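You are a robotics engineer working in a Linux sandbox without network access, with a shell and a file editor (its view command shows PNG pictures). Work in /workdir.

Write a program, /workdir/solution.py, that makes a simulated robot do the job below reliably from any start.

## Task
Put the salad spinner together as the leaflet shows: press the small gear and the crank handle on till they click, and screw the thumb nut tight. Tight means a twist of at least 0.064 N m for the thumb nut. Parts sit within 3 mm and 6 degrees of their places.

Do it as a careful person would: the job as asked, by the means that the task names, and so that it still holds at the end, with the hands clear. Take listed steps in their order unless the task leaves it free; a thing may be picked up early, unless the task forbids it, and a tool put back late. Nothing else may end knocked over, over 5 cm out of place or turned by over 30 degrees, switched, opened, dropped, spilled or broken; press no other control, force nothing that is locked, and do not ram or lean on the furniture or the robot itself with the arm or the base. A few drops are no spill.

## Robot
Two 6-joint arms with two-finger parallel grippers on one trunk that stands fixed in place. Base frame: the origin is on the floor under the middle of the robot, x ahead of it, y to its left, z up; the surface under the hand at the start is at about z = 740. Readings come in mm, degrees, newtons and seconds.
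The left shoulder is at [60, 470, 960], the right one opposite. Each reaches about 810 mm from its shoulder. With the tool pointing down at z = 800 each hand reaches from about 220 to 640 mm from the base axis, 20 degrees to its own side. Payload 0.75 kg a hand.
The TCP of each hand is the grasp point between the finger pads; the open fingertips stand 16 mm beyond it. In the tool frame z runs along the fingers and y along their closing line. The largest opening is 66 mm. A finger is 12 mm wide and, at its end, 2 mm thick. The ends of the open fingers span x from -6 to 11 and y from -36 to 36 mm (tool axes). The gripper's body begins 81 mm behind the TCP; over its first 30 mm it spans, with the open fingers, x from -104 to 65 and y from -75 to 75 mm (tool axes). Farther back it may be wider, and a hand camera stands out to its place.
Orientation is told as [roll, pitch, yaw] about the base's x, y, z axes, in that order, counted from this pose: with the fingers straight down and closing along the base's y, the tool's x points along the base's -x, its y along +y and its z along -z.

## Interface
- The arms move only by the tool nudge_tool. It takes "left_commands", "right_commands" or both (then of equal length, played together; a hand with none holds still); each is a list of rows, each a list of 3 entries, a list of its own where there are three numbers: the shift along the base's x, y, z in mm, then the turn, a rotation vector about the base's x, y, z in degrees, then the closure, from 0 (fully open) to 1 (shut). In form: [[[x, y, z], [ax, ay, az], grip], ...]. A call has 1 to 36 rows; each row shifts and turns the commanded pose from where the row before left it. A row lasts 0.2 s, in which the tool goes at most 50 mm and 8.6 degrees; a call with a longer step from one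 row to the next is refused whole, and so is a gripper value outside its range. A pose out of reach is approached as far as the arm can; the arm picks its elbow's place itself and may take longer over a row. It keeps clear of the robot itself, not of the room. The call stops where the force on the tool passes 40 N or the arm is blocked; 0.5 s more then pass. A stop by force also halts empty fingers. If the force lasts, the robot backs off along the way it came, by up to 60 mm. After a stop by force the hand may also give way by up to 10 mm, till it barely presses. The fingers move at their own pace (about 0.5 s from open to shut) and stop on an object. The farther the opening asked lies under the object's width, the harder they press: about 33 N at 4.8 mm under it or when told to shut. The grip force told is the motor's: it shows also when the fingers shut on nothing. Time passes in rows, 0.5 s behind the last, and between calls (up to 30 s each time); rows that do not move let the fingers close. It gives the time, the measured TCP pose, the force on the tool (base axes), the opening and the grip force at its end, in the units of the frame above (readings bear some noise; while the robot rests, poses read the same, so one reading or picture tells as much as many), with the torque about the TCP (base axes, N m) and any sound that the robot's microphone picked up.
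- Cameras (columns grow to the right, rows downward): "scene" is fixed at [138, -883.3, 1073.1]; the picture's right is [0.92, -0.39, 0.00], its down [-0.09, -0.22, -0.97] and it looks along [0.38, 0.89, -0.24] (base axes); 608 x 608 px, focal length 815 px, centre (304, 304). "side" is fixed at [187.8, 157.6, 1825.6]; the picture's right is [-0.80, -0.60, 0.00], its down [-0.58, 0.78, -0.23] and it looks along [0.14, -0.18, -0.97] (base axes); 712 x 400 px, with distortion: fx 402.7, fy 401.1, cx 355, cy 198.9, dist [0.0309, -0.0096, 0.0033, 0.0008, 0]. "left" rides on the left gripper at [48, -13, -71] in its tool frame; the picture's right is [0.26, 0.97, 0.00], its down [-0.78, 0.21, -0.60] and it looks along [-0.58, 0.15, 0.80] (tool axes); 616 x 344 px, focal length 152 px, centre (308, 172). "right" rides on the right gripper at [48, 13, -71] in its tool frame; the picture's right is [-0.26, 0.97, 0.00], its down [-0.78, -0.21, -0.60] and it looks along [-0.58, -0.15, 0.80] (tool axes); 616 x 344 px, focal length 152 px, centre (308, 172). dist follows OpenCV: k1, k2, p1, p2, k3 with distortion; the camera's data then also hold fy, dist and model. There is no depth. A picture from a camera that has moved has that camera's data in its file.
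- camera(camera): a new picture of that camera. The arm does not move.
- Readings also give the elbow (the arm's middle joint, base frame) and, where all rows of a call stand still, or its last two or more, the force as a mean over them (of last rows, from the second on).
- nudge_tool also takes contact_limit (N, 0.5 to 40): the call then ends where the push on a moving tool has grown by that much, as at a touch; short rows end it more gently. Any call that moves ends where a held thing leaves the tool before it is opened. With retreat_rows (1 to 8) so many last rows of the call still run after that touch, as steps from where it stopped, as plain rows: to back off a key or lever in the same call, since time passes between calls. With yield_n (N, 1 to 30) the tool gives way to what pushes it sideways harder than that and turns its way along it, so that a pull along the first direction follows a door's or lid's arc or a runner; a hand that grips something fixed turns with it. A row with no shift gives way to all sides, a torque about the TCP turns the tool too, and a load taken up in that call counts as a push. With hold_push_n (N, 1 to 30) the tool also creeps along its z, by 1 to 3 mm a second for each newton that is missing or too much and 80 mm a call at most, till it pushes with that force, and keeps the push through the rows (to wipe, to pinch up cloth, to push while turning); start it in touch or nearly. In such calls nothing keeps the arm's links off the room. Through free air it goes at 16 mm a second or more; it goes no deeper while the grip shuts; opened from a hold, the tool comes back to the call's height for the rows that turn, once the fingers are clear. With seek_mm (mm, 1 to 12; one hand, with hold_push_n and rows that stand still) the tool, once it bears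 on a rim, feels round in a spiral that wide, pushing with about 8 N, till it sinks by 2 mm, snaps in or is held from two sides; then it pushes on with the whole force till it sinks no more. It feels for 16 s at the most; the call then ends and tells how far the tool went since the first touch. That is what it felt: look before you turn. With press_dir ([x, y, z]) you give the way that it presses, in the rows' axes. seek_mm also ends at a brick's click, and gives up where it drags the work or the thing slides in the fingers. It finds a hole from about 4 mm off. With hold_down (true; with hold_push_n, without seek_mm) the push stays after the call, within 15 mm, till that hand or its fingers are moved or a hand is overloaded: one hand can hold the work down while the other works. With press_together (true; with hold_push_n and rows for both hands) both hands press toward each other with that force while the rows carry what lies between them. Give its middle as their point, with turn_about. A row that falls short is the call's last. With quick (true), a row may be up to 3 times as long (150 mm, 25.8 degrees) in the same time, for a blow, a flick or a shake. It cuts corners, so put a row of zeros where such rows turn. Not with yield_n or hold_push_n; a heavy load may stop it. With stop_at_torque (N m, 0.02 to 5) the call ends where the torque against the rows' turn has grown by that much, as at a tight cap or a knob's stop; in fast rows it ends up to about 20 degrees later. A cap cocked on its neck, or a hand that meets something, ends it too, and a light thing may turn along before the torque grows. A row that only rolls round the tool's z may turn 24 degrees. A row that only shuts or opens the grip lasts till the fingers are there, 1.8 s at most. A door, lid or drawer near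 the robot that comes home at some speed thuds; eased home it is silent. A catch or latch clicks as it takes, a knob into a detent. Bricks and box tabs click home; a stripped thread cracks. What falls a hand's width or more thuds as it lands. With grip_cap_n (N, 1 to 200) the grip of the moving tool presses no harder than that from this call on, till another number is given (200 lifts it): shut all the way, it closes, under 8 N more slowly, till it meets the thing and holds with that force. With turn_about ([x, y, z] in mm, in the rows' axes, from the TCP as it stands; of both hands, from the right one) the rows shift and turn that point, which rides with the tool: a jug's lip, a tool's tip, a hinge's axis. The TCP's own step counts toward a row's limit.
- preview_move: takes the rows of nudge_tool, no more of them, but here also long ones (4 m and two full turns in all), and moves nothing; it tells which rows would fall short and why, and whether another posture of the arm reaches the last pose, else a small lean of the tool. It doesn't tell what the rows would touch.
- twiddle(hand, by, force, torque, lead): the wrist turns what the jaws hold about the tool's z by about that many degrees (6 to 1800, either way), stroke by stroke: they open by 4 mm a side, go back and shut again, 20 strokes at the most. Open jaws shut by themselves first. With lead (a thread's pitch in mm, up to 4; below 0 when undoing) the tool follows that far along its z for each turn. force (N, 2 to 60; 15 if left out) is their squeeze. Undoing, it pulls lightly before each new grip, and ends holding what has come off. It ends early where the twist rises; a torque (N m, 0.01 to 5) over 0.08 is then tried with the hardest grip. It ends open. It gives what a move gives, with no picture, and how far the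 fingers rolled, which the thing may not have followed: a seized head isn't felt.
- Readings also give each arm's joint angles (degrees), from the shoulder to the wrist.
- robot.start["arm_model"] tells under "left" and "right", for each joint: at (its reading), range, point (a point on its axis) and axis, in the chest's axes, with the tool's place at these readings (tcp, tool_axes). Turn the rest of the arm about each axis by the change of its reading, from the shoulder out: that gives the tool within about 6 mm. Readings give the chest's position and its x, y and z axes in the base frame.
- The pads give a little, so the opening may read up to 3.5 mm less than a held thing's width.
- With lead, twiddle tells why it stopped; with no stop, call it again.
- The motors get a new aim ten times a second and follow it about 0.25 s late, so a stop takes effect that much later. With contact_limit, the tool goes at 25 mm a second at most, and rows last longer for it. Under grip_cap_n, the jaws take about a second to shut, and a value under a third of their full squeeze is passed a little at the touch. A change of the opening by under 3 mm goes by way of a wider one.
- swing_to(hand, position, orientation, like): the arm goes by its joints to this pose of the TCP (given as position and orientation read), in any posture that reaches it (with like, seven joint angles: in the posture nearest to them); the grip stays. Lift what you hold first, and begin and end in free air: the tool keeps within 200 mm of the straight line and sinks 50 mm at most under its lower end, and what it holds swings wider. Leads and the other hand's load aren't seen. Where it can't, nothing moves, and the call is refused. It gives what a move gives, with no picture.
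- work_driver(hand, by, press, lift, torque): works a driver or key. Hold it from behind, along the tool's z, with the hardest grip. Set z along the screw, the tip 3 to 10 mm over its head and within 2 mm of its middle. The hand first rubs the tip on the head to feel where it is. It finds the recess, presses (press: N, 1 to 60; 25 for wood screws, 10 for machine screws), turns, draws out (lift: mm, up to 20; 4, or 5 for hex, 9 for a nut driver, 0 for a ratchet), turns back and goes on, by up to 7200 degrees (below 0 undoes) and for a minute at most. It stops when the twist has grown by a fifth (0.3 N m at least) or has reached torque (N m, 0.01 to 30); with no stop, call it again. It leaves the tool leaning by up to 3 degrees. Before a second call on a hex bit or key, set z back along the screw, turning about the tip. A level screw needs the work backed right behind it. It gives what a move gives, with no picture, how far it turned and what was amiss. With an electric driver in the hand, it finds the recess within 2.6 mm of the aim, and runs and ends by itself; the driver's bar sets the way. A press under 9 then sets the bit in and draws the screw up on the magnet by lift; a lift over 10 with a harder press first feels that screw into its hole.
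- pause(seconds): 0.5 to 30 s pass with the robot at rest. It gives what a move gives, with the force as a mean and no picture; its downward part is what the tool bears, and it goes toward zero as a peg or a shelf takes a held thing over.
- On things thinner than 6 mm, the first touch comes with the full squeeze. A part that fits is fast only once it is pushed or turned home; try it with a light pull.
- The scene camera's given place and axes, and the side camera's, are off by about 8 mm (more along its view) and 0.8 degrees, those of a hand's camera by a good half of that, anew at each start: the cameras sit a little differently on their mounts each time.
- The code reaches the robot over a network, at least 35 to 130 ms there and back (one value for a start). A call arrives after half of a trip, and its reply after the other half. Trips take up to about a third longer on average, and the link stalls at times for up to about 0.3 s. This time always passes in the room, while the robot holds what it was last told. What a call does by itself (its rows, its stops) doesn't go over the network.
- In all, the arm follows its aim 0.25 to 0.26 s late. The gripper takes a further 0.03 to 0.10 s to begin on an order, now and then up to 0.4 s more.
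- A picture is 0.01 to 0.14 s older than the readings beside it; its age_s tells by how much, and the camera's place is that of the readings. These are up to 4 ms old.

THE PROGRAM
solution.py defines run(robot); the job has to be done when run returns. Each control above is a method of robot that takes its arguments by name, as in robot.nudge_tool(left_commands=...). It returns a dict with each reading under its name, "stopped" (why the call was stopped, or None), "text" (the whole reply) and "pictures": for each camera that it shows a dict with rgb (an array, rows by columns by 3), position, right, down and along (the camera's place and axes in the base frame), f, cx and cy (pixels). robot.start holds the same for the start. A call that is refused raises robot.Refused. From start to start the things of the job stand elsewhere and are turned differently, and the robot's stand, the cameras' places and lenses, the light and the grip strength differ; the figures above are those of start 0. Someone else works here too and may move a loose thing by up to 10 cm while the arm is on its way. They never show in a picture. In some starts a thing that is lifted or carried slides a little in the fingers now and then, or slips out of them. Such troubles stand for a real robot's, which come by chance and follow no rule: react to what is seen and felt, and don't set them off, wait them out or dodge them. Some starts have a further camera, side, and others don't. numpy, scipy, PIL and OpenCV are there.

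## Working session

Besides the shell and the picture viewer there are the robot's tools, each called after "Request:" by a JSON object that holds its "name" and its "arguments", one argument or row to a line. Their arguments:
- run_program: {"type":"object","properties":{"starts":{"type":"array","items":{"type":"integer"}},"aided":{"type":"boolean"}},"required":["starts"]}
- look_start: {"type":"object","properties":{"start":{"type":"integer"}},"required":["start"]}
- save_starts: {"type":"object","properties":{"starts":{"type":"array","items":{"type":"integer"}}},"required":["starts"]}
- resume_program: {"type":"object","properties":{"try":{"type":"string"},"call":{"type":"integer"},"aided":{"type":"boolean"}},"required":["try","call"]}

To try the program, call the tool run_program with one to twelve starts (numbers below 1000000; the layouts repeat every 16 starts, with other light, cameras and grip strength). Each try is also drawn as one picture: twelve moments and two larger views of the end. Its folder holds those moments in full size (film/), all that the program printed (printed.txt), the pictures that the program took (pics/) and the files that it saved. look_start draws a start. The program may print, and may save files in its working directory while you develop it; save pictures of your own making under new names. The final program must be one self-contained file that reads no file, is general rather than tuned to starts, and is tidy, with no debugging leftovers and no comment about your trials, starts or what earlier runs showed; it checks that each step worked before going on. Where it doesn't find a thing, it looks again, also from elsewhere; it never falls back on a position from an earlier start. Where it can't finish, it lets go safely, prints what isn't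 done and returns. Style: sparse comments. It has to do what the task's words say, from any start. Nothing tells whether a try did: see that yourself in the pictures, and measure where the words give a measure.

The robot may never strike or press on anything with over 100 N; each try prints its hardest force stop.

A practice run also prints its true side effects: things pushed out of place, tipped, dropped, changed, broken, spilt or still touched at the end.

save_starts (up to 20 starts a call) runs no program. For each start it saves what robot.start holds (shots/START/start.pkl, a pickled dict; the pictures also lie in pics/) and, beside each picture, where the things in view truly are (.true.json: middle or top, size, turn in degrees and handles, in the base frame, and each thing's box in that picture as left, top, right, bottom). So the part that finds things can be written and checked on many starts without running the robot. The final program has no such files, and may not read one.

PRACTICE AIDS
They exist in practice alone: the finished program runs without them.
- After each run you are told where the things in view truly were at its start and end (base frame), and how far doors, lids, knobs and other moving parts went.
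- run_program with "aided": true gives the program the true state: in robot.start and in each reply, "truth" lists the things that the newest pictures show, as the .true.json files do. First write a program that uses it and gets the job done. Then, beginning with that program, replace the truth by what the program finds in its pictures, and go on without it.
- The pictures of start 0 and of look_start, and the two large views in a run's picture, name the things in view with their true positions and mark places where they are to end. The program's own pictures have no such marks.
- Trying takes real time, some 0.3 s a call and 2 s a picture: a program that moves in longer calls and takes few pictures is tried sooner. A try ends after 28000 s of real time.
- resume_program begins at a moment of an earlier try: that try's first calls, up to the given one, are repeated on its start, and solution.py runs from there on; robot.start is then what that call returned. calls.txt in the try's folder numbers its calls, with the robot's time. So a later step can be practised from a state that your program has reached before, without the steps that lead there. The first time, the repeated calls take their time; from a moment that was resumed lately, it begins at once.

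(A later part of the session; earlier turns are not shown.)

```bash
cd /workdir && sed -n 310,556p src/50_job.py
```

```text
            cost += 5 * (kept is not None and norm(rotvec(R @ kept.T)) > 25)
            for tried in self.blocked.get(name, ()):
                cost += 30 * (abs(R[:, 1] @ tried[:, 1]) > 0.9) + 80 * (norm(rotvec(R @ tried.T)) < 6)
            if arm.stretch(p + 40 * UP, R) < REACH and abs(joints[3]) < 100 and 12 < joints[4] < 118 and cost < best[0]:
                best = cost, p, R
        return best

    def pick(self, arm, name, lean):
        for _ in range(6):
            _, p, R = self.plan_grasp(arm, name, lean)
            if p is None:
                raise Failed(f"the {name} is out of the {arm.side} arm's reach")
            old = flat(self.parts[name].p, footing(name, self.parts[name]))
            arm.closure = 0.0
            arm.travel(arm.drawn_in(flat(p, max(p[2] + 42, old[2] + HEIGHTS[name] + 28)), R), R,
                       self.ceiling + 10 if norm(flat(arm.pose[0] - p)) > 25 else 0.0, 40.0)
            pose = detect(arm.look(), name, old[2], old, 120, known=self.parts[name].R)
            if pose is None:
                if norm(flat(self.search(name).p - old)) < 15:
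                    self.blocked.setdefault(name, []).append(R)
                self.take(arm.side)
                continue
            self.parts[name] = pose
            error = footing(name, pose) - self.table.height(pose.p)
            if name in SMALL and abs(error) < 5:
                pose.p[2] -= error / 2
            _, q, Q = self.plan_grasp(arm, name, lean, R)
            if q is None or norm(q - p) > 20 or norm(rotvec(Q @ R.T)) > 25:
                continue
            arm.closure = 1 - (WIDTHS[name] + 18) / OPEN
            arm.move(q + 24 * UP, Q)
            if arm.lower(q, Q) or arm.pose[0][2] < q[2] + (3 if name in ("gear", "nut") else 5):
                arm.grip(0)
                if abs(arm.width - WIDTHS[name] + 3 * (name == "wheel" and lies(pose))) < 2.5:
                    p, R = arm.pose
                    arm.holds, arm.held = name, Pose(R.T @ (pose.p - p) * [1, 0, 1], R.T @ pose.R)
                    self.blocked.pop(name, None)
                    return arm.rise(25, 8.0)
                arm.grip(WIDTHS[name] + 18)
            self.blocked.setdefault(name, []).append(Q)
            arm.rise(45)
        raise Failed(f"the {name} could not be gripped")

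    def carry(self, arm, p, Q):
        """Takes the held part over everything to that pose."""
        tool, R = arm.tool_pose(p, Q)
        arm.travel(arm.drawn_in(tool, R), R, tool[2] + max(self.ceiling - p[2], 0), 25.0)

    def level_turn(self, arm, p):
        """The held part's turn with which it lies level at p and the tool looks away from the shoulder."""
        return spin(heading(arm.part_pose().R[:, 0]) + heading(p - arm.shoulder) - tool_yaw(arm.pose[1]))

    def measure_held(self, arm, view):
        name = arm.holds
        if arm.width < 0.5 * WIDTHS[name]:
            raise Failed(f"the {name} has slipped out of the fingers")
        guess = Pose(view.p + view.R @ arm.held.p, view.R @ arm.held.R)
        start = slide(HELD[name], view, guess, {"wheel": range(-16, 17, 2), "gear": range(-15, 15, 5)}.get(name, (0,)),
                      (-15, -9, 0, 9, 15) if name == "handle" else (0,))
        tip = 5.0 if name == "handle" else 1.5 if name in SMALL else 3.0
        refine = lambda pose: fit(HELD[name], view, pose, (3, 2, 1.5), (3, 1, 3), (1.0, tip),
                                  3.0 if name in ("gear", "wheel") else 0.01, spin(tool_yaw(view.R)))
        pose = refine(start)
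        if name == "handle":  # it pivots on its knob; white before the white lid, a slide takes good evidence
            knob = guess.at(0, 22)
            tipped = [(abs(a), refine(Pose(knob + T @ (guess.p - knob), T @ guess.R)))
                      for a in range(-16, 49, 8) for T in [rot(a * view.R[:, 1])]]
            pivoted = max(tipped, key=lambda c: c[1].support - 0.004 * c[0])[1]
            pose = pose if 1.1 - pose.support < 0.6 * (1.1 - pivoted.support) else pivoted
        pose = pose if pose.support > (0.1 if name == "basket" else 0.33) else guess
        arm.held = Pose(view.R.T @ (pose.p - view.p), view.R.T @ pose.R, pose.support)
        view.hide(placed(name, pose))
        return pose

    def release(self, arm):
        name, pose = arm.holds, arm.part_pose()
        arm.grip(WIDTHS[name] + 14)
        self.parts[name], arm.holds = pose, None
        arm.rise(max(30, pose.p[2] + HEIGHTS[name] + 28 - arm.pose[0][2]))

    def free_place(self, arm, name):
        """An even place in easy reach of that arm, clear of the other parts and of the spinner."""
        table, radius = self.table, FACES[name][0]
        others = [other for other in self.parts if other != name]
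        room = np.min([table.distance(self.parts[other].p) - FACES[other][0] for other in others], 0)
        room -= radius + 20 * (name == "wheel")
        apart = np.minimum(*(elbow_room(table.cells - p) for p in (self.spot, self.parts["bowl"].p))) - radius
        reach, lack = table.distance(arm.shoulder), lambda have, want: np.maximum(want - have, 0)
        cost = (table.distance(self.parts[name].p) / 20 + lack(room, 70) + 30 * lack(room, 25) + 12 * lack(apart, 8)
                + lack(table.margin - radius, 35) + 30 * lack(table.margin - radius, 12) + lack(500, reach) / 4)
        if lies(self.parts[name]):
            cost += lack(room, 160) + 3 * lack(table.margin, 100) + np.abs(reach - 430)
        usable = ((reach > 260) & (reach < 580) & (table.cells[..., 0] > table.front + radius + 10)
                  & (np.abs(table.cells[..., 1]) < 470))
        return table.best(np.where(usable, cost, np.inf), name)

    def choose_arm(self, name, target=None):
        """The arm that can take the part, and bring it to the target, with the least lean."""
        options = []
        for side, arm in self.arms.items():
            lean = 0 if target is None else self.lean_for(arm, target + 35 * UP, REACH - 15)
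            cost, _, R = self.plan_grasp(arm, name, lean)
            if R is not None:
                options.append((cost + 12 * (side == "left"), side, lean, tilt_of(R @ DOWN)))
        if not options:
            (self.set_aside if name in SMALL and target is not None else self.search)(name)
            raise Failed(f"the {name} is out of reach")
        _, side, lean, needed = min(options)
        return self.take(side), lean, needed

    def righting_turn(self, arm, p):
        """The turn in which a fallen part is set down: the handle upright, the wheel on its rim, to tip on its face.

        If the grip doesn't allow that, it is laid down so that the next grip will.
        """
        out, wheel = heading(p - arm.shoulder), arm.holds == "wheel"
        Q = tool_frame(out - 80 * SIDE[arm.side], 72 if wheel else 48) @ arm.held.R
        if on_its_head(arm.holds, self.parts[arm.holds]):
            return Q
        if tilt_of(Q) > (70 if wheel else 15):
            return spin(out) @ FALLEN[arm.holds]
        return Q if wheel else swing(Q[:, 2], UP) @ Q

    def put_aside(self, arm):
        """Sets a large part back, and a small one on a free place."""
        name, self.link.snapped = arm.holds, False
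        fallen = lies(self.parts[name])
        for _ in range(3):
            p = self.free_place(arm, name) if name in SMALL else self.parts[name].p
            Q = self.level_turn(arm, p) if name in SMALL else spin(heading(self.parts[name].R[:, 0]))
            if fallen:
                Q = self.righting_turn(arm, p)
                p = p - lowest(name, Q) * UP
            elif name in SMALL and not 25 < arm.inverse(*arm.tool_pose(p, Q))[4] < 110:
                Q = spin(-55 * SIDE[arm.side]) @ Q
            self.carry(arm, p + 70 * UP, Q)
            view = arm.look()
            self.measure_held(arm, view)
            if not self.review(view, p):
                break
        arm.lower(*arm.tool_pose(p + 2 * UP, Q))
        arm.push(*arm.tool_pose(p - 4 * UP, Q), 0.0, 3.0)
        self.release(arm)
        if fallen:
            self.search(name)

    def set_aside(self, name):
        arm = self.choose_arm(name)[0]
        self.pick(arm, name, 0)
        self.put_aside(arm)

    # ------------------------------------------------------------ making room

    def choose_spot(self):
        """Where on the bare table both arms can work on the spinner, and one can stand upright over its stud."""
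        table, bowl = self.table, self.parts["bowl"].p
        cost = sum((np.maximum(table.distance(shoulder(side)) - 560, 0) / scale) ** 2
                   for side, scale in (("left", 40), ("right", 50)))
        inward = flat(shoulder("right")) - table.cells
        studs = table.cells + STUD * inward / np.linalg.norm(inward, axis=2, keepdims=True)
        reach = np.min([np.linalg.norm(studs - flat(shoulder(side)), axis=2) for side in SIDE], 0)
        cost += (np.maximum(reach - UPRIGHT_REACH + 25, 0) / 15) ** 2
        cost += sum(0.5 * (elbow_room(self.parts[name].p - table.cells) < 5) for name in SMALL)
        cost += (np.maximum(100 - table.margin, 0) / 18) ** 2 + table.distance(bowl) / 800 + 0.3
        usable = (table.tray == 0) & (table.margin > 82) & (table.cells[..., 0] > max(table.edge + 80, 350))
        for name in ("basket", "disc", "lid"):
            usable &= table.distance(self.parts[name].p) > FACES[name][0] + 105
        cost[table.cell(bowl)] -= 0.3
        usable[table.cell(bowl)] = True
        return table.best(np.where(usable, cost, np.inf), "bowl")

    def move_bowl(self, arm):
        bowl = self.parts["bowl"].p
        out = unit(flat(arm.shoulder - bowl))
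        R = rot(np.cross(UP, out) * 11) @ spin(heading(out * SIDE[arm.side]) - 90) @ DOWN
        p = flat(bowl + out * 85.5 - R[:, 0] * 2.5, TABLE + 80)
        arm.closure = 0.45
        arm.travel(p - 45 * R[:, 2], R, 0.0)
        pose = detect(arm.look(), "bowl", TABLE, bowl, 130)
        if pose and norm(flat(pose.p - bowl)) > 12:
            return
        arm.move(p - 15 * R[:, 2], R, 10.0)
        if arm.lower(p, R):
            arm.grip(0)
            if 1.2 < arm.width < 7:
                p, R = arm.pose
                there = p + flat(self.spot - bowl)
                lift = 24 + max((HEIGHTS[name] for name in SMALL for t in np.linspace(0, 1, 9)
                                 if norm(flat(bowl + t * (self.spot - bowl) - self.parts[name].p)) < 105), default=0)
                arm.rise(lift, 8.0)
                arm.travel(there + lift * UP, R, 0.0, 12.0)
                arm.lower(there - 3 * UP, R)
                self.parts["bowl"].p = self.spot.copy()
            arm.grip(30)
        arm.move(arm.pose[0] - 50 * R[:, 2], R, 15.0)

    def make_room(self):
        """Sets the bowl where both arms reach it, with no small part close by."""
        self.inspect(self.nearest(self.parts["bowl"].p), "bowl")
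        self.spot = self.choose_spot()
        for _ in range(5):
            for name in SMALL:
                if elbow_room(self.parts[name].p - self.spot) < 0:
                    self.set_aside(name)
            if norm(flat(self.parts["bowl"].p - self.spot)) < 16:
                return
            arm = self.nearest(self.parts["bowl"].p)
            if self.review(self.inspect(arm, "bowl"), self.spot):
                self.spot = self.choose_spot()
            else:
                self.move_bowl(arm)
                self.inspect(arm, "bowl")
        raise Failed("the bowl could not be set in reach")

    # ------------------------------------------------------------ putting parts on

    def entry(self, name):
        seat = SEATS[name]
        return self.parts[seat.parent].at(seat.x + self.beyond_pin[0] * (name == "handle"), seat.entry)

    def lid_turn(self, arm, p):
        """The lid's turn, within that arm's reach, with which its stud points at the right shoulder."""
        easy = self.level_turn(arm, p)
        error = stud_error(p, easy)
        for angle in np.linspace(error - np.clip(error, -25, 25), 0, 12):
            tool = arm.tool_pose(p + 35 * UP, spin(angle) @ easy)
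            if arm.stretch(*tool) < REACH - 5 and abs(arm.inverse(*tool)[5]) < 160:
                break
        return spin(angle) @ easy

    def meshing_turn(self, stud):
        """The wheel's turn that puts its teeth between the gear's, with the crank pointing outward."""
        gear = self.parts["gear"]
        outward = heading(stud - gear.p)
        return spin(outward + wrap(6 - 0.4 * wrap(heading(gear.R[:, 0]) - outward, 30), 12))

    def bowl_change(self, before):
        """How much of the bowl's foot differs from an earlier picture of the idle hand."""
        now, bowl = before.arm.look(), self.parts["bowl"].p
        foot = np.vstack([turned((r, 0), (r, 20)) for r in range(56, 100, 4)])
        foot = now.pixels(bowl + foot[foot @ unit(flat(now.eye - bowl)) > 15])

        def hues(view):
            layers = [view.sample(gaussian_filter(layer, 1) + 15, foot) for layer in np.moveaxis(view.rgb, 2, 0)]
            return np.diff(np.log(layers), axis=0)

        change = hues(before) - hues(now)
```

```bash
cd /workdir && cat src/40_arm.py; cat x20.py; cat x9.py; cat ed.py; cat build.py
```

```text
# ---------------------------------------------------------------- the arms

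STIFFNESS = 4.0  # N m per degree, shoulder and elbow
REACH = 585.0  # shoulder to wrist, with the elbow still a little bent
UPRIGHT_REACH = 555.0  # level distance from the shoulder up to which an upright tool holds still while it rolls
OPEN = 66.0


class Link:
    """The robot, its latest readings and what its microphone has picked up."""

    def __init__(self, robot):
        self.robot, self.reading, self.snapped = robot, robot.start, False

    def call(self, name, **arguments):
        try:
            reply = getattr(self.robot, name)(**arguments)
        except self.robot.Refused as refusal:
            raise Failed(f"{name} was refused: {refusal}")
        if "clock" in reply:
            self.reading = reply
        self.snapped |= "snap" in str(reply.get("heard"))
        return reply


class Arm:
    """Poses are true ones: the joints' readings plus the offsets that the pictures have shown."""

    def __init__(self, link, side):
        self.link, self.side, self.shoulder = link, side, shoulder(side)
        self.offset, self.lead, self.bias = np.zeros(6), np.zeros(6), np.zeros(3)
        self.lens, self.gain = mount(side), np.ones(3)
        self.closure, self.holds, self.held, self.command = 0.0, None, None, DOWN

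    def read(self, name):
        return np.asarray(self.link.reading[f"{self.side}_{name}"], float)

    @property
    def joints(self):
        R = Rotation.from_euler("xyz", self.read("orientation"), degrees=True).as_matrix() @ DOWN
        return inverse(self.side, self.read("position"), R)

    @property
    def pose(self):
        return self.forward(self.joints)

    @property
    def width(self):
        return float(self.read("gripper_width"))

    @property
    def twist(self):
        return -SIDE[self.side] * self.joints[5]

    def forward(self, q):
        return forward(self.side, q + self.offset)

    def inverse(self, p, R):
        return inverse(self.side, p, R) - self.offset

    def stretch(self, p, R):
        return norm(p - 200 * R[:, 2] - self.shoulder)

    def drawn_in(self, p, R):
        """The nearest place at that height which is in reach."""
        wrist = p - 200 * R[:, 2] - self.shoulder
        return p - unit(flat(wrist)) * max(0.0, norm(wrist[:2]) - np.sqrt(REACH ** 2 - wrist[2] ** 2))

    def look(self):
        return View(self, self.link.call("camera", camera=self.side)["pictures"][self.side], self.width)

    def play_rows(self, rows, **limits):
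        """Plays rows of (shift, turn) and keeps track of the commanded orientation."""
        for i in range(0, len(rows), 36):
            batch = [[list(map(float, shift)), list(map(float, turn)), self.closure] for shift, turn in rows[i:i + 36]]
            stopped = self.link.call("nudge_tool", **{f"{self.side}_commands": batch}, **limits)["stopped"]
            if stopped:
                self.lead, self.command = np.zeros(6), forward(self.side, self.joints)[1]
                return stopped
            for _, turn, _ in batch:
                self.command = rot(turn) @ self.command
        return None

    def roll(self, angle, step=23.0, **limits):
        """Turns the last joint alone."""
        count = int(abs(angle) / step) + 1
        return self.play_rows([(np.zeros(3), self.command[:, 2] * angle / count)] * count, **limits)

    def send(self, path):
        """Commands these joint angles, one row each."""
        poses = [forward(self.side, q) for q in [self.joints + self.lead, *path]]
        rows = []
        for (p0, R0), (p1, R1) in zip(poses, poses[1:]):
            shift, turn = p1 - p0, rotvec(R1 @ R0.T)
            parts = int(max(norm(shift) / 48, norm(turn) / 8.4)) + 1
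            rows += [(shift / parts, turn / parts)] * parts
        stopped = self.play_rows(rows)
        if not stopped:
            self.lead = path[-1] - self.joints
        return stopped

    def play(self):
        """How many degrees friction holds each joint behind its command."""
        p, R = self.pose
        return np.array([0.15, 0.13 + 0.0016 * norm(flat(p - 200 * R[:, 2] - self.shoulder)), 0.38, 0.1, 0.17, 0.1])

    def move(self, p, R, step=30.0):
        """A straight move, with each joint's command leading it by its play."""
        p0, start, play = self.pose[0], self.joints, self.play()
        change = self.inverse(p, R) - start
        count = int(max(norm(p - p0) / step, np.abs(change).max() / 6.5)) + 1
        last, lead, way, path = start, np.clip(self.lead, -play, play), np.zeros(6), []
        for t in np.arange(1, count + 1) / count:
            q = self.inverse(p0 + (p - p0) * t, self.forward(start + change * t)[1])
            way = np.where(np.abs(q - last) > 0.04 / count, np.sign(q - last), way)
            lead = np.where(way != 0, way * play, lead * 0.8)
            path.append(q + lead)
            last = q
        stopped = self.send(path)
        if not stopped:
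            play = self.play()
            moved = ((self.joints - start) * way > 0.1) | (np.abs(change) > 2)
            self.lead = np.where(moved, way * play, np.clip(self.lead, -play, play))
        return stopped

    def turn_joints(self, change):
        """Turns single joints; the others keep their commands."""
        play, start, way = self.play(), self.joints, np.sign(change)
        stopped = self.send([start + change + np.where(way == 0, np.clip(self.lead, -play, play), way * play)])
        self.lead = np.where((self.joints - start) * way > 0.1, way * play, np.clip(self.lead, -play, play))
        return stopped

    def lever(self, point):
        """How far a point of the tool moves for each degree of each joint."""
        q = self.joints
        places = [p + R @ point for p, R in map(self.forward, [q, *(q + 0.01 * np.eye(6))])]
        return 100 * (np.array(places[1:]) - places[0])

    def lower(self, p, R):
        """Comes down on the pose in shrinking steps, so that the big joints don't reverse. False if it is blocked."""
        short = False
        for _ in range(6):
            z = self.pose[0][2]
            gap = z - p[2]
            if gap < 1.5 and norm(flat(self.pose[0] - p)) < 2.5:
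                break
            step = 0.6 * gap if gap > 7 else gap
            if self.move(flat(p, z - step), R, 12.0):
                return False
            again, short = short, z - self.pose[0][2] < 0.7 * step - 3
            if short and again or self.read("ft_force")[2] > (7 if short else 12):
                return False
        return True

    def rise(self, height, step=10.0):
        p, R = self.pose
        self.travel(self.drawn_in(p + height * UP, R), R, 0.0, step)

    def swing_to(self, p, R):
        """Goes by the joints. This call sets the command itself, so that it is known exactly afterwards."""
        q = self.inverse(p, R)
        p, R = forward(self.side, q)
        angles = Rotation.from_matrix(R @ DOWN).as_euler("xyz", degrees=True)
        stopped = self.link.call("swing_to", hand=self.side, position=p.tolist(), orientation=angles.tolist(),
                                 like=np.insert(q, 2, 0).tolist())["stopped"]
        self.lead, self.command = np.zeros(6), forward(self.side, self.joints)[1] if stopped else R
        return stopped

    def aim(self, point, target, tolerance):
        """Swings the wrist until the shoulder alone would bring that point of the tool down on the target."""
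        for _ in range(int(4 / tolerance)):
            p, R = self.pose
            lever, miss = self.lever(point), target - p - R @ point
            miss -= lever[1] * miss[2] / lever[1, 2]
            change = np.linalg.solve(lever[3:5, :2].T, miss[:2])
            change *= np.abs(change) * np.linalg.norm(lever[3:5, :2], axis=1) > tolerance
            if not change.any():
                break
            self.turn_joints(np.r_[0, 0, 0, np.clip(change, -1, 1), 0])

    def dip(self, depth):
        return self.turn_joints(np.eye(6)[1] * depth / -self.lever(np.zeros(3))[1, 2])

    def travel(self, p, R, height, step=35.0):
        """Up to that height, across, and down to the pose."""
        p0, R0 = self.pose
        legs = [(flat(p0, height), R0)] if p0[2] < height - 8 else []
        legs += [(flat(p, height), R)] if p[2] < height - 8 else []
        for q, Q in [(self.drawn_in(*leg), leg[1]) for leg in legs] + [(p, R)]:
            flipped = self.read("joint angles")[5] < 0
            stopped = self.swing_to(q, Q) if flipped else self.move(q, Q, step)
            if stopped:
                raise Failed(stopped)

    def grip(self, width, **limits):
        self.closure = float(np.clip(1 - width / OPEN, 0, 1))
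        self.play_rows([(np.zeros(3), np.zeros(3))] * 2, **limits)

    def push(self, p, R, force, step=4.0):
        """Goes down to the pose; where it is blocked it presses with up to that force. Gives the height left.

        The shoulder and elbow lead by what an upright force bends them, so nothing is dragged sideways.
        """
        load, play = 0.0, self.play()
        for _ in range(40):
            z, q = self.pose[0][2], self.joints
            if z < p[2] + 0.7:
                break
            change = self.inverse(flat(p, max(z - step, p[2])), R) - q
            bend = -np.degrees(self.lever(np.zeros(3))[:, 2]) * [0, 1, 1, 0, 0, 0] * load / 1000 / STIFFNESS
            lead = np.where(np.abs(change) > 0.15, np.sign(change) * play, np.clip(self.lead, -play, play))
            if self.send([q + change + np.r_[lead[0], play[1], lead[2:]] + bend]):
                break
            sunk = z - self.pose[0][2]
            if self.link.snapped:
                force = 0.0
            if sunk < 0.8:
                if load >= force:
                    break
                load = min(load + 4.0, force)
            elif sunk > 0.7 * step:
                load = max(load - 8.0, 0.0)
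        left = self.pose[0][2] - p[2]
        self.send([self.joints])
        return left

    def part_pose(self):
        p, R = self.pose
        return Pose(p + R @ self.held.p, R @ self.held.R)

    def tool_pose(self, p, R):
        """The tool's pose that brings the held part to this pose."""
        tool = R @ self.held.R.T
        return p - tool @ self.held.p, tool


class Calibration:
    """Finds the joints' offsets from round parts that lie level, at a known height, and are seen more than once."""

    def __init__(self, arms):
        self.arms, self.sightings = list(arms), []

    def add(self, view, name, pose, height, group):
        pose = fit(SHAPES[name], view, pose, (3, 2, 1.5), (50, 50, 50), 20.0)
        if pose.support < 0.8 or pose.count < 60:
            return
        spread = np.linalg.inv(pose.info)[:5, :5] * 0.7 + np.diag([0.5, 0.5, 0.7, 0.2, 0.2]) ** 2
        self.sightings.append((view.arm, inverse(view.arm.side, *view.read), view.R.T @ (pose.p - view.p),
                               view.R.T @ pose.R[:, 2], np.linalg.cholesky(np.linalg.inv(spread)).T, height, group))

    def update(self):
        groups = list({s[-1]: 0 for s in self.sightings})

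        def seen(x):
            for arm, q, p, axis, weight, height, group in self.sightings:
                tool_p, tool_R = forward(arm.side, q + x[:12].reshape(2, 6)[self.arms.index(arm)])
                yield tool_p + tool_R @ p, np.degrees(tool_R @ axis), weight, height, groups.index(group)

        def misses(x):
            return np.concatenate([weight @ np.r_[p - flat(x[12 + 2 * i:], height), -axis[1], axis[0]]
                                   for p, axis, weight, height, i in seen(x)])

        if not groups:
            return
        x = np.concatenate([arm.offset for arm in self.arms])
        x = np.concatenate([x] + [np.median([s[0][:2] for s in seen(x) if s[-1] == i], 0) for i in range(len(groups))])
        usual = np.tile([0.9, 1.0, 1.5, 2.2, 2.2, 2.5], 2)
        for scale in (8.0, 2.0):
            x, _ = solve(misses, x, scale, lambda v: v[:12] / usual, steps=3)
        for arm, offset in zip(self.arms, x[:12].reshape(2, 6)):
            arm.offset = offset
Job.choose_spot = lambda j: flat(j.parts['bowl'].p, TABLE)
after(Job, 'swing_lid', lambda j, r, p, s: f'{tr("nut")} {tr("lid")} {tr("disc")} {tr("bowl")}')
after(Job, 'reach_round_nut', lambda j, r, arm, p, R: f'{ori_s(arm)} tcp {v3(arm.pose[0])} {tr("nut")} {tr("lid")} {tr("bowl")}')
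def run(robot):
    for t in robot.start.get('truth', []): TRUTH[t['name'].split()[-1]] = t
    j=Job(robot)
    if STATE: restore(j,STATE)
    try: go(j)
    except Exception: print(traceback.format_exc()); _print('CRASH')
    dump()
def go(j): whole(j)
def run(robot):
    for t in robot.start.get('truth', []): TRUTH[t['name'].split()[-1]] = t
    j=Job(robot)
    if STATE: restore(j,STATE)
    try: go(j)
    except Exception: print(traceback.format_exc()); _print('CRASH')
    dump()
def go(j): whole(j)
def sub(f,a,b,n=1):
    f='/workdir/'+f; s=open(f).read(); assert s.count(a)==n,(f,a,s.count(a)); open(f,'w').write(s.replace(a,b))
J='src/50_job.py'; A='src/40_arm.py'; F='src/35_find.py'; S='src/30_shapes.py'; V='src/20_vision.py'
import sys,glob,pickle,base64
# usage: build.py [exp.py [run tag]]   (no args: final program)
src=''.join(open(f).read() for f in sorted(glob.glob('/workdir/src/*.py')))
if len(sys.argv)>1:
    src+=open('/workdir/hook.py').read()
    blob=None
    if len(sys.argv)>2:
        d=pickle.load(open(glob.glob(f'/workdir/runs/{sys.argv[2]}*/log.pkl')[0],'rb')); b=d['states'][sys.argv[3]]; print('resume at call',pickle.loads(b)['call']); blob=base64.b64encode(b).decode()
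    src+=f'\nSTATE={blob!r}\n'+open(sys.argv[1]).read()
open('/workdir/solution.py','w').write(src); compile(src,'s','exec')
```

```bash
cd /workdir && cat hook.py | head -120; ls runs | tail -8; grep -n "swing_lid\|reach_round\|Trouble" runs/069_start225/trace.txt | cut -c1-330 | tail -20
```

```text
# ================================================================ dev hooks
import pickle, base64, traceback, time
np.set_printoptions(precision=2, suppress=True, linewidth=220)
TRACE = []
_print = print
def print(*a): TRACE.append(' '.join(map(str, a)))
LOG, FITS, STATES, TRUTH, BASE = [], [], {}, {}, [0]
_call, _look, _fit = Link.call, Arm.look, fit
KNOWN = ('left_', 'right_', 'chest', 'clock', 'taken', 'stops so far', 'left joints', 'right joints')
def call(self, name, **k):
    r = _call(self, name, **k)
    LOG.append((name, k, {a: b for a, b in r.items() if a != 'pictures'}))
    for t in r.get('truth', []): TRUTH[t['name'].split()[-1]] = t
    for l in r['text'].splitlines():
        if not l.startswith(KNOWN): print(f'   [{len(LOG)}] {l[:170]}')
    return r
Link.call = call
_vinit = View.__init__
VIEWS = []
def vinit(self, arm, picture, width):
    _vinit(self, arm, picture, width); self.index = len(VIEWS); self.call = len(LOG)
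    VIEWS.append(dict(side=arm.side, call=len(LOG), width=width, picture={**{a: b for a, b in picture.items() if a != 'rgb'}, 'png': cv2.imencode('.png', np.ascontiguousarray(picture['rgb']))[1]}, truth=dict(TRUTH)))
View.__init__ = vinit
def fit(shape, views, guess, *a, **k):
    r = _fit(shape, views, guess, *a, **k); v = views
    name = next((n for D in (SHAPES, HELD) for n, s in D.items() if s is shape), "stud" if shape is STUD_TIP else "head" if shape is HANDLE_FROM_BELOW else "below" if shape is WHEEL_FROM_BELOW else "?")
    FITS.append(dict(view=v.index, name=name, guess=(guess.p, guess.R), args=(a, k), result=(r.p, r.R, r.support, r.count), hidden=v.hidden,
                     arm=(v.arm.offset.copy(), v.arm.lens, v.arm.gain, v.arm.bias), by=traceback.extract_stack()[-2].name, by2=traceback.extract_stack()[-3].name))
    return r
def freeze(o):
    if isinstance(o, Pose): return ('Pose', dict(o.__dict__))
    if isinstance(o, Table): return ('Table', {a: b for a, b in o.__dict__.items() if a not in ('cells', 'margin')} | {'tray': cv2.imencode('.png', o.tray)[1]})
    if isinstance(o, dict): return {a: freeze(b) for a, b in o.items()}
    return o
def thaw(o):
    if isinstance(o, tuple) and len(o) == 2 and isinstance(o[0], str) and o[0] == 'Pose':
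        p = Pose([0, 0, 0]); p.__dict__.update(o[1]); return p
    if isinstance(o, tuple) and len(o) == 2 and isinstance(o[0], str) and o[0] == 'Table':
        t = Table.__new__(Table); t.__dict__.update(o[1]); t.tray = cv2.imdecode(t.tray, 0)
        t.cells = np.dstack([*(np.indices(t.SIZE) * t.STEP + t.CORNER[:, None, None]), np.zeros(t.SIZE)])
        t.margin = sum(cv2.distanceTransform(m, cv2.DIST_L2, 5) for m in (t.tray, 1 - t.tray)) * t.STEP
        return t
    if isinstance(o, dict): return {a: thaw(b) for a, b in o.items()}
    return o
def mark(job, tag):
    STATES[tag] = pickle.dumps(dict(call=len(LOG)+BASE[0], job={a: freeze(b) for a, b in job.__dict__.items() if a not in ('link', 'arms', 'calibration', 'views')},
        arms={s: {a: freeze(b) for a, b in m.__dict__.items() if a != 'link'} for s, m in job.arms.items()},
        sight=[(s[0].side,) + tuple(s[1:]) for s in job.calibration.sightings]))
    print(f'== {tag} at call {len(LOG)+BASE[0]} clock {job.link.reading["clock"]} pics {len(VIEWS)} cpu {time.process_time():.0f} wall {time.time()-T0:.0f}')
def restore(job, blob):
    d = pickle.loads(base64.b64decode(blob)); job.__dict__.update(thaw(d['job'])); BASE[0] = d['call']
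    for s, m in job.arms.items(): m.__dict__.update(thaw(d['arms'][s]))
    job.calibration.sightings = [(job.arms[s[0]],) + tuple(s[1:]) for s in d['sight']]
def dump():
    open('trace.txt', 'w').write('\n'.join(TRACE) + '\n'); _print([l[:60] for l in TRACE if l.startswith(('Trouble', 'NOT'))])
    pickle.dump(dict(log=LOG, fits=FITS, views=VIEWS, states=STATES), open('log.pkl', 'wb'))
def tr(name):
    t = TRUTH.get(name)
    return f"T({t['centre'][0]:.0f},{t['centre'][1]:.0f} z{t['foot_top_z'][0]:.0f} y{t['yaw']:.0f} t{t['tilt']})" if t and 'tilt' in t else ''
def v3(p): return ','.join(f'{x:.1f}' for x in p)
def ps(p): return f'({v3(p.p)} y{heading(p.R[:, 0]):.0f} t{tilt_of(p.R):.1f}' + (f' s{p.support:.2f}/{p.count})' if p.count else ')') if p else 'None'

def after(cls, name, say):
    inner = getattr(cls, name)
    def outer(self, *a, **k):
        r = inner(self, *a, **k); text = say(self, r, *a, **k)
        if text: print(f' {len(LOG)+BASE[0]} {name}: {text}')
        return r
    setattr(cls, name, outer)
def ori_s(arm): p, R = arm.pose; return f'{arm.side[0]} lean{tilt_of(R @ DOWN):.0f} q6 {arm.twist:.0f} str{arm.stretch(p, R):.0f}'
def part_s(arm): return f'{ps(arm.part_pose())} {tr(arm.holds)} F{arm.read("ft_force")[2]:.0f}' if arm.holds else ''
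def survey_s(j, r):
    err = lambda n, p: v3(p.at(9.9 * (n == 'wheel')) - flat(TRUTH[n]['centre'], TRUTH[n]['foot_top_z'][0])) if n in TRUTH else v3(p.p)
    return ' '.join(f'{n}({err(n, p)})' for n, p in j.parts.items()) + f' front {j.table.front:.0f} ' + '\n    ' + ' '.join(f'{s[0]}[{v3(a.offset)}] lens {v3(a.lens[0] - mount(s)[0])} {v3(rotvec(a.lens[1].T @ mount(s)[1]))}' for s, a in j.arms.items())
after(Job, 'survey', survey_s)
after(Job, 'choose_spot', lambda j, r: v3(r))
after(Job, 'search', lambda j, r, n: f'{n} {ps(r)} {tr(n)}')
after(Job, 'inspect', lambda j, r, arm, n: f'{n} {ps(j.parts[n])} {tr(n)}')
after(Job, 'pick', lambda j, r, arm, n, lean: f'{n} {ps(j.parts[n])} {ori_s(arm)} w{arm.width} held {v3(arm.held.p)} {tr(n)}')
after(Job, 'measure', lambda j, r, arm: f'gap {r:.1f} off {v3((arm.part_pose().p - j.entry(arm.holds))[:2])} held {v3(arm.held.p)} s{arm.held.support:.2f} w{arm.width} {part_s(arm)}' + (f' on {ps(j.parts[SEATS[arm.holds].parent])}' if arm.holds in SMALL else ''))
after(Job, 'lid_under_handle', lambda j, r, arm, lid: f't{tilt_of(r.R):.1f} s{r.support:.2f} {tr("lid")} {tr("wheel")}')
after(Job, 'press_on_pin', lambda j, r, arm, p, Q: f'{r}')
after(Job, 'bowl_change', lambda j, r, b: f'{r:.3f}')
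after(Job, 'find_nut', lambda j, r, v: f'{ps(j.parts["nut"])} {tr("nut")}')
after(Job, 'release', lambda j, r, arm: '')
after(Job, 'free_place', lambda j, r, arm, n: v3(r))
after(Job, 'review', lambda j, r, v, p: 'MOVED ' + ' '.join(f'{n}{v3(q.p)}' for n, q in j.parts.items()) if r else '')
after(Job, 'seated', lambda j, r, arm, n: f'{r} {ps(j.parts[n])} rel {v3(j.parts[n].p - j.parts[SEATS[n].parent].at(SEATS[n].x, SEATS[n].home))} {tr(n)}')
after(Arm, 'push', lambda arm, r, p, R, force, *a: f'{force} {part_s(arm)}')
after(Arm, 'dip', lambda arm, r, d: part_s(arm))
after(Arm, 'lower', lambda arm, r, p, R: '' if r else f'BLOCKED {v3(arm.pose[0] - p)}')
after(Arm, 'roll', lambda arm, r, a, *b, **k: '' if a <= 0 else f'{a:.0f} tcp {v3(arm.pose[0])} q6 {arm.twist:.0f} T{arm.read("torque")[2]} F{arm.read("ft_force")[2]:.0f} w{arm.width} {tr("nut")} {tr("lid")}')
def whole(j, first=0, last=99):
    j.next = getattr(j, 'next', first)
    for i, (words, step) in enumerate(j.steps()):
        if j.next <= i <= last:
            if not j.attempt(step): print('NOT DONE', words); break
            j.next = i + 1; mark(j, str(i))
    j.attempt(j.clear_hands)
TRIES = 3; T0 = time.time()
068_start214
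068_start222
068_start225
068_start230
069_start214
069_start222
069_start225
069_start230
76: 278 reach_round_nut: l lean18 q6 -101 str551 tcp 434.1,0.9,886.3 T(435,-3 z871 y-141 t0) T(467,36 z820 y-129 t0) T(466,36 z740 y-90 t0)
79: 290 swing_lid: T(430,73 z871 y124 t0) T(467,37 z820 y136 t0) T(466,36 z807 y-114 t0) T(466,36 z740 y-90 t0)
82: 298 reach_round_nut: l lean1 q6 -148 str559 tcp 429.3,72.4,885.8 T(430,73 z871 y124 t0) T(467,37 z820 y136 t0) T(466,36 z740 y-90 t0)
103: 358 reach_round_nut: l lean23 q6 13 str473 tcp 429.9,80.3,882.9 T(436,75 z863 y111 t0) T(462,32 z820 y122 t0) T(464,33 z740 y-88 t0)
104:Trouble: the wheel is nowhere to be seen.
105:Trouble: the wheel is nowhere to be seen.
106:Trouble: the wheel is nowhere to be seen.
107:Trouble: the wheel is nowhere to be seen.
108:Trouble: the wheel is nowhere to be seen.
109:Trouble: the wheel is nowhere to be seen.
```

```bash
cd /workdir && cat src/35_find.py src/30_shapes.py
```

```text
# ---------------------------------------------------------------- finding parts

# radius and height of the round face that shows best from above
FACES = {"bowl": (74, 4), "basket": (78, 62), "disc": (79, 8), "lid": (91, 9),
         "wheel": (35, 6), "gear": (14, 8), "nut": (13.5, 10), "handle": (12, 20)}
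# how the handle lies on its side and the wheel on its back
FALLEN = {"handle": rot([-83, 0, 0]), "wheel": rot([-165.7, 0, 0]) @ spin(-90)}
WORKTOP = np.array([[225.0, -640.0], [715.0, 640.0]])


def round_mask(radius, size):
    return (np.hypot(*np.ogrid[-size:size + 1, -size:size + 1]) <= radius).astype(np.float32)


def candidates(view, name, base, near=None, within=None):
    """Places on the plane at height base where a round patch has the part's colour and size."""
    radius, level = FACES[name]
    step = 2.0 if radius < 40 else 4.0
    low, high = WORKTOP if near is None else (near[:2] - within, near[:2] + within)
    corner, size = low - radius - 20, ((high - low + 2 * radius + 40) / step).astype(int)
    clear = view.from_above(view.clear(), base + level, corner, size, step)
    like = view.from_above(view.colour(SHAPES[name].colour), base + level, corner, size, step) * clear
    band = lambda a, b: round_mask(b / step, int(b / step) + 1) - round_mask(a / step, int(b / step) + 1)
    bands = (band(61, 74), band(25, 55)) if name == "bowl" else (band(-1, radius), band(radius + 4, radius + 14))
    (inside, inside_seen), (outside, outside_seen) = (
        [cv2.filter2D(m, -1, k / k.sum(), borderType=cv2.BORDER_CONSTANT) for m in (like, clear)] for k in bands)
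    score = inside / (inside_seen + 0.02) - outside / (outside_seen + 0.02)
    score *= np.minimum(inside_seen, outside_seen) > (0.7 if radius < 40 else 0.4)
    found = []
    for _ in range(4):
        i = np.array(np.unravel_index(np.argmax(score), score.shape))
        if score[tuple(i)] < 0.25:
            break
        place = corner + i * step
        if np.all(place > np.maximum(low, WORKTOP[0] - 50)) and np.all(place < np.minimum(high, WORKTOP[1])):
            found.append((np.r_[place, base], float(score[tuple(i)])))
        cv2.circle(score, (int(i[1]), int(i[0])), int(1.5 * radius / step), 0, -1)
    return found


def best_turn(view, pose, colour, inside, beside, angles):
    """The pose turned about its axis so that the inside points show the colour, but not those angles beside them."""
    outside = np.vstack([inside @ spin(a).T for a in beside])

    def mean(points, R):
        uv = view.pixels(pose.p + points @ R.T)
        seen = view.sample(view.clear(), uv)
        return np.sum(view.sample(view.colour(colour), uv) * seen), np.sum(seen)

    def contrast(R):
        (a, m), (b, n) = mean(inside, R), mean(outside, R)
        return (a / m - b / n) * min(m / len(inside) * 1.5, 1) if min(m, n) > 1 else 0.0

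    return Pose(pose.p, max((pose.R @ spin(a) for a in angles), key=contrast))


def with_turn(view, name, pose):
    """Finds how the part is turned, for those where it shows."""
    if name == "wheel":
        crank = [(x, y, 22) for x in range(30, 56, 3) for y in (-4, 0, 4)] + [(PIN, 0, z) for z in range(22, 37)]
        return best_turn(view, pose, "green", np.array(crank), (-30, 30), range(0, 360, 2))
    if name == "gear":
        tips = np.vstack([circle(r, 10, count=12) for r in (13, 14, 15)])
        return best_turn(view, pose, "orange", tips, (15,), range(0, 30, 3))
    if name == "lid":
        section = (0, 0), (2.5, 0), (-2.5, 0), (0, 2.5), (0, -2.5)
        stud = [(STUD + x, y, z) for x, y in section for z in range(24, 54, 3)]
        return best_turn(view, pose, "dark", np.array(stud), (-25, 25), range(0, 360, 2))
    return pose


def turn_to_stud(view, lid, known):
    """Turns the lid's pose to where the stud's tip shows; if it is hidden, to the known turn."""
    rough = with_turn(view, "lid", lid).R
    turns = [rough] if known is None else [lid.R @ spin(heading(lid.R.T @ known[:, 0])), rough]
    tip = max((fit(STUD_TIP, view, Pose(lid.p + R @ spin(a) @ [STUD, 0, 54]), (4, 2, 1.5), (2, 2, 0.01), 0.01)
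               for R in turns for a in range(-6, 7, 3)), key=lambda pose: pose.support * min(pose.count, 12))
    if tip.support > 0.35 and tip.count > 8:
        lid.R = lid.R @ spin(heading(lid.R.T @ (tip.p - lid.p)))
    else:
        stud = lid.p + turned((8, 30), (8, 54), x=STUD, count=8) @ turns[0].T
        lid.R = rough if view.sample(view.clear(), view.pixels(stud)).min() > 0.5 else turns[0]


def lies(pose):
    return tilt_of(pose.R) > 45


def on_its_head(name, pose):
    return name == "handle" and tilt_of(pose.R) > 135


def lowest(name, R):
    return np.min(np.vstack(SHAPES[name].solids) @ R[2])


def footing(name, pose):
    """The height of what a part stands or lies on."""
    return pose.p[2] + (lowest(name, pose.R) if name in FALLEN else 0)


def fallen_handle(view, p):
    """The best fit of the handle on its side or on its head, where a standing one would show at p."""
    middle = view.on_plane(view.pixels(p + 20 * UP), p[2] + 11.4)
    turns = [spin(a) @ FALLEN["handle"] for a in range(0, 360, 30)]
    guesses = [(SHAPES["handle"], Pose(middle - 15 * R[:, 2], R)) for R in turns]
    guesses.append((HANDLE_FROM_BELOW, Pose(middle + 18 * UP, DOWN)))
    return max((fit(shape, view, guess, (4, 2, 1.5), (30, 30, 2), 0.7, 15.0) for shape, guess in guesses),
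               key=lambda pose: pose.support)


def fallen_wheel(view, p):
    """The best fit of the wheel propped up on something or on its back, where a level one would show at p."""
    middle, crank = view.on_plane(view.pixels(p + 6 * UP), p[2] + 22) + 2 * UP, circle(5, -7, x=52, count=12)
    back = best_turn(view, Pose(middle), "green", crank, (-30, 30), range(0, 360, 3)).R
    upright = with_turn(view, "wheel", Pose(p + 3 * UP)).R
    guesses = [(WHEEL_FROM_BELOW, Pose(middle + 4 * toward(a), spin(b - 90) @ back @ FALLEN["wheel"]))
               for a in (0, 120, 240) for b in (-8, -4, 0, 4, 8)]
    guesses += [(SHAPES["wheel"], Pose(p + 6 * UP, rot(12 * toward(a)) @ spin(b) @ upright))
                for a in range(0, 360, 90) for b in (-4, 0, 4)]
    return max((fit(shape, view, guess, (8, 4, 2, 1.5), (30, 30, 4), 10.0, 3.0) for shape, guess in guesses),
               key=lambda pose: pose.support)


def detect(view, name, base=TABLE + 2, near=None, within=None, avoid=(), known=None, least=0.5):
    """The best fit of the part in the picture, or None. known is how the part was turned when last seen."""
    best, big = None, FACES[name][0] > 40
    spans, tilt = ((8, 4, 2, 1.5), 3.0) if big else ((4, 2, 1.5), 0.7)
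    turn = 3.0 if name in ("wheel", "gear") else 0.01
    for p, score in candidates(view, name, base, near, within):
        if any(norm(flat(p - c)) < r for c, r in avoid):
            continue
        guesses = [Pose(p) if big else with_turn(view, name, Pose(p))]
        if name == "wheel" and known is not None:
            guesses.append(Pose(p, spin(heading(known[:, 0]))))
        for shift in [np.zeros(3)] + [3 * toward(a) for a in range(0, 360, 90) if near is not None and score > 0.5]:
            pose = max((fit(SHAPES[name], view, Pose(guess.p + shift, guess.R), spans, (30, 30, 3), tilt, turn)
                        for guess in guesses), key=lambda pose: pose.support)
            pose.score = score * pose.support
            if pose.support > least and abs(pose.p[2] - base) < 22 and (best is None or pose.score > best.score):
                best = pose
            if pose.support > (0.88 if big else 0.7):
                break
        fallen, doubt, enough = (fallen_wheel, 0.62, 0.55) if name == "wheel" else (fallen_handle, 0.85, 0.7)
        if name in FALLEN and base < TABLE + 15 and near is not None and score > 0.4 and pose.support < doubt:
            pose = fallen(view, p)
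            pose.score = score * (pose.support - 0.1)
            if pose.support > enough and (best is None or pose.score > best.score):
                best = pose
    if best and name == "lid":
        turn_to_stud(view, best, known)
    return best


def slide(shape, view, guess, turns, leans):
    """The held part's pose, searched along the ways in which it can slide, tip and turn in the fingers."""
    edges = [e for e in shape.outline(view, guess.p, guess.R, 4.0) if e[3] == shape.colour]
    if not edges:
        return guess
    points, _, normals = (np.vstack([e[i] for e in edges]) for i in range(3))
    pivot, best = view.p + 8 * view.R[:, 2], (-np.inf, guess)
    like, clear, limit = view.colour(shape.colour), view.clear(), np.array(view.rgb.shape[1::-1]) - 1
    at = lambda image, uv: image[tuple(np.moveaxis(np.clip(np.rint(uv), 0, limit).astype(int), 2, 0)[::-1])]
    shifts = np.mgrid[-6:6.1:1.0, 0:1, -9:30.1:1.5].reshape(3, -1).T
    strict = 1.5 * (len(edges) > 1)  # among several rings, one that misses the part shows that they are mixed up
    for tip, lean in product(range(-15, 16, 3), leans):
        swung = rot(view.R @ [lean, tip, 0])
        p = pivot + swung @ (guess.p - pivot) + shifts @ view.R.T
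        for turn in turns:
            R = swung @ guess.R @ spin(turn)
            uv = view.pixels(p[:, None] + points @ R.T)
            seen, inside = at(clear, uv), at(like, uv - 2.5 * normals)
            step = (inside - at(like, uv + 2.5 * normals) - strict * (1 - inside)) * seen
            score = step.sum(1) / (seen.sum(1) + 0.2 * len(points))
            score = score - 0.004 * (abs(tip) + 2 * abs(lean) + np.linalg.norm(shifts, axis=1))
            best = max(best, (score.max(), Pose(p[np.argmax(score)], R)), key=lambda c: c[0])
    return best[1]

# ---------------------------------------------------------------- the parts' shapes

def circle(radius, z, x=0.0, count=48):
    a = np.linspace(0, 2 * np.pi, count, endpoint=False)
    return np.c_[x + radius * np.cos(a), radius * np.sin(a), np.full(count, float(z))]


def turned(*profile, x=0.0, count=48):
    return np.vstack([circle(r, z, x, count) for r, z in profile])


def teeth(count, profile, z0, z1):
    tooth = np.array([(r, s * half, z) for r, half in profile for s in (1, -1) for z in (z0, z1)], float)
    return [tooth @ spin(360 * i / count).T for i in range(count)]


def bar(x0, x1, half, z0, z1):
    return np.array([(x, y, z) for x in (x0, x1) for y in (-half, half) for z in (z0, z1)], float)


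class Shape:
    """Convex solids whose joint outline shows in one colour, and rings that bound a colour or a dark hole."""

    def __init__(self, colour, solids, rings=()):
        self.colour, self.solids, self.rings = colour, solids, rings

    def outline(self, view, p, R, spacing=2.0):
        """Visible edges as (points in the part's frame, pixels, outward normals, colour)."""
        found = []
        hulls = []
        for solid in self.solids:
            uv = view.pixels(p + solid @ R.T)
            order = cv2.convexHull(uv.astype(np.float32), returnPoints=False).ravel()
            hulls.append((solid[order], uv[order]))
        if hulls:
            points, uv, normals = map(np.vstack, zip(*(self.along(view, p, R, *h, spacing) for h in hulls)))
            mask = np.zeros(np.array(view.rgb.shape[:2]) * 2, np.uint8)
            for _, corners in hulls:
                cv2.fillConvexPoly(mask, np.rint(corners * 32).astype(np.int32), 1, shift=4)
            free = view.sample(mask.astype(np.float32), (uv + normals) * 2) < 0.4
            found.append((points[free], uv[free], normals[free], self.colour))
        for ring, colour, side in self.rings:
            points, uv, normals = self.along(view, p, R, ring, view.pixels(p + ring @ R.T), spacing / 2)
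            found.append((points, uv, normals * side, colour))
        visible = []
        for points, uv, normals, colour in found:
            keep = np.minimum(view.sample(view.clear(), uv), view.sample(view.clear(), uv + normals)) > 0.9
            visible.append((points[keep], uv[keep], normals[keep], colour))
        return [edge for edge in visible if len(edge[0])]

    @staticmethod
    def along(view, p, R, corners, uv, spacing):
        step = np.roll(uv, -1, 0) - uv
        length = np.maximum(np.linalg.norm(step, axis=1), 1e-6)
        ends = np.cumsum(length)
        count = int(np.clip(ends[-1] / spacing, 8, 260))
        at = (np.arange(count) + 0.5) * ends[-1] / count
        i = np.searchsorted(ends, at)
        points = corners[i] + (np.roll(corners, -1, 0) - corners)[i] * (1 - (ends[i] - at) / length[i])[:, None]
        sense = np.sign(np.sum(uv[:, 0] * step[:, 1] - uv[:, 1] * step[:, 0]))
        return points, view.pixels(p + points @ R.T), sense * np.c_[step[i, 1], -step[i, 0]] / length[i, None]


class Pose:
    """A part's pose: p is the middle of its underside, R's third column its axis."""

    def __init__(self, p, R=np.eye(3), support=0.0, count=0, info=None):
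        self.p, self.R, self.support, self.count, self.info = np.array(p, float), R, support, count, info

    def at(self, x=0.0, z=0.0):
        return self.p + self.R @ [x, 0, z]


def fit(shape, view, guess, spans=(6, 3, 2, 1.5), shift=(30, 30, 30), tilt=5.0, turn=0.01, axes=np.eye(3)):
    """Fits the shape's edges to the picture. shift, tilt and turn say how well the guess is known on those axes."""
    sigma = np.r_[shift, np.ones(2) * tilt, turn]
    pose = lambda v: (guess.p + axes @ v[:3], rot(axes @ v[3:]) @ guess.R)
    x, H, seen = np.zeros(6), None, []

    def misses(v):
        p, R = pose(v)
        return np.concatenate([np.sum((view.pixels(p + points @ R.T) - edges) * normals, 1) * sure
                               for points, normals, edges, sure in seen])

    for span in spans:
        seen = [(points, normals, *view.edges(uv, normals, colour, span))
                for points, uv, normals, colour in shape.outline(view, *pose(x))]
        if not seen:
            return Pose(guess.p, guess.R)
        x, H = solve(misses, x, max(0.35, span / 5), lambda v: v / sigma, steps=3)
    sure = np.concatenate([edge[-1] for edge in seen])
    hits = (np.abs(misses(x)) < 0.9 * sure) & (sure > 0.25)
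    return Pose(*pose(x), float(hits.mean()), int(hits.sum()), H)


STUD, PIN = 49.5, 48.0
SHAPES = {
    "bowl": Shape("ring", [], [(circle(74, 4), "ring", 1)]),
    "basket": Shape("green", [turned((62, 0), (78, 60), (78, 64))]),
    "disc": Shape("orange", [turned((79, 7.5), (79, 10.5))]),
    "lid": Shape("white", [turned((91, 6), (91, 9))], [(circle(6, 21), "dark", 1)]),
    "gear": Shape("orange", [turned((11.5, 0), (11.5, 10), (10.5, 13.5), count=24)]
                  + teeth(12, [(11, 2.0), (16.3, 0.7)], 0, 10)),
    "wheel": Shape("green", [turned((33, 0), (33, 8)), turned((11, 8), (11, 22), count=24),
                             bar(0, PIN + 3, 5.7, 16, 22), turned((9.2, 21), (9.2, 22), x=PIN, count=24),
                             turned((4, 22), (4, 37), x=PIN, count=16)]
                   + teeth(30, [(32.5, 2.0), (37.5, 0.7)], 0, 8), [(circle(5.3, 22), "dark", 1)]),
    "nut": Shape("red", [turned((9, 0), (13.5, 3), (13.5, 14), count=32)]),
    "handle": Shape("white", [turned((9.5, 0), (9.5, 20), count=32),
                              turned((9.5, 16), (12, 20), (12, 26), (9, 30), count=32)]),
}
HELD = {**SHAPES, "basket": Shape("green", SHAPES["basket"].solids, [
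    (circle(74.4, 56), "green", -1), (circle(69.3, 36.5), "green", 1), (circle(67.5, 30), "green", -1)])}
WHEEL_FROM_BELOW = Shape("green", SHAPES["wheel"].solids, [(circle(5.3, 0), "dark", 1)])
HANDLE_FROM_BELOW = Shape("white", SHAPES["handle"].solids, [(circle(4.3, 0), "dark", 1)])
STUD_TIP = Shape("dark", [turned((4, -9), (4, -1), (3.2, 0), count=16)])
```

```bash
cd /workdir; cat sm.py; cat t81.py; cat fin.py
```

```text
import sys,glob,re
# short summary of runs: sm.py 031
for d in sorted(glob.glob(f'/workdir/runs/{sys.argv[1]}*/')):
    print('#####',d); L=open((glob.glob(d+'trace.txt') or [d+'printed.txt'])[0]).read().splitlines(); dips=0
    for l in L:
        if ' dip:' in l: dips+=1
        if l.startswith('=='): print(l.split()[1]+'@'+l.split()[4]+'/'+str(dips),end=' '); dips=0
        if re.search(r'Trouble|BLOCKED.*,\d\d+\.\d$|MOVED|search|NOT DONE|Traceback|Error|heard: (?!snap)|stopped(?!.*torque)|False',l): print('\n',l[:170])
    print()
import sys,glob,pickle,re,numpy as np
exec(open('/workdir/src/10_geometry.py').read())
out=[]
for tag in sys.argv[1:]:
  for d in sorted(glob.glob(f'/workdir/runs/{tag}*/')):
    try: T=open(d+'trace.txt').read()
    except Exception as e: continue
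    st=int(d.split('start')[-1][:-1])
    m=re.findall(r'roll: (\d+) tcp ([-\d.]+),([-\d.]+),([-\d.]+).* T\((\d+),(-?\d+) z\d+ y(-?\d+) t\d+\)$',T,re.M)
    if not m: continue
    m=np.array(m,float); P=m[:,1:4]
    s=min((norm(P[0]+200*UP-shoulder(k)),k[0]) for k in SIDE)
    big=P[m[:,0]>100]
    out.append((st%16,st,re.findall(r'front (\d+)',T)[0],re.findall(r'choose_spot: (\S+)',T)[-1][:-6],f'str {s[0]:.0f}{s[1]} wander xy {np.ptp(big[:,:2],axis=0).max():.1f} z {np.ptp(big[:,2]):.1f} lid turn {np.ptp(m[:,-1]):.0f} troubles',T.count('Trouble')))
for o in sorted(out): print(*o)
import sys,glob,pickle,numpy as np
np.set_printoptions(precision=1,suppress=True,linewidth=200)
for tag in sys.argv[1:]:
  for d in sorted(glob.glob(f'/workdir/runs/{tag}*/')):
    L=pickle.load(open(d+'log.pkl','rb'))['log']; T={}
    for n,k,r in L:
        for t in r.get('truth',[]): T[t['name'].split()[-1]]=t
    c=lambda n:np.array(T[n]['centre'][:2])
    print(d[-12:],' '.join(f"{n}{c(n)-c('bowl')} z{T[n]['foot_top_z'][0]} t{T[n].get('tilt')}" for n in('basket','disc','lid','gear')), [ (T[n]['foot_top_z'][0],T[n].get('tilt')) for n in ('wheel','nut','handle')])
print(T['lid'])
```

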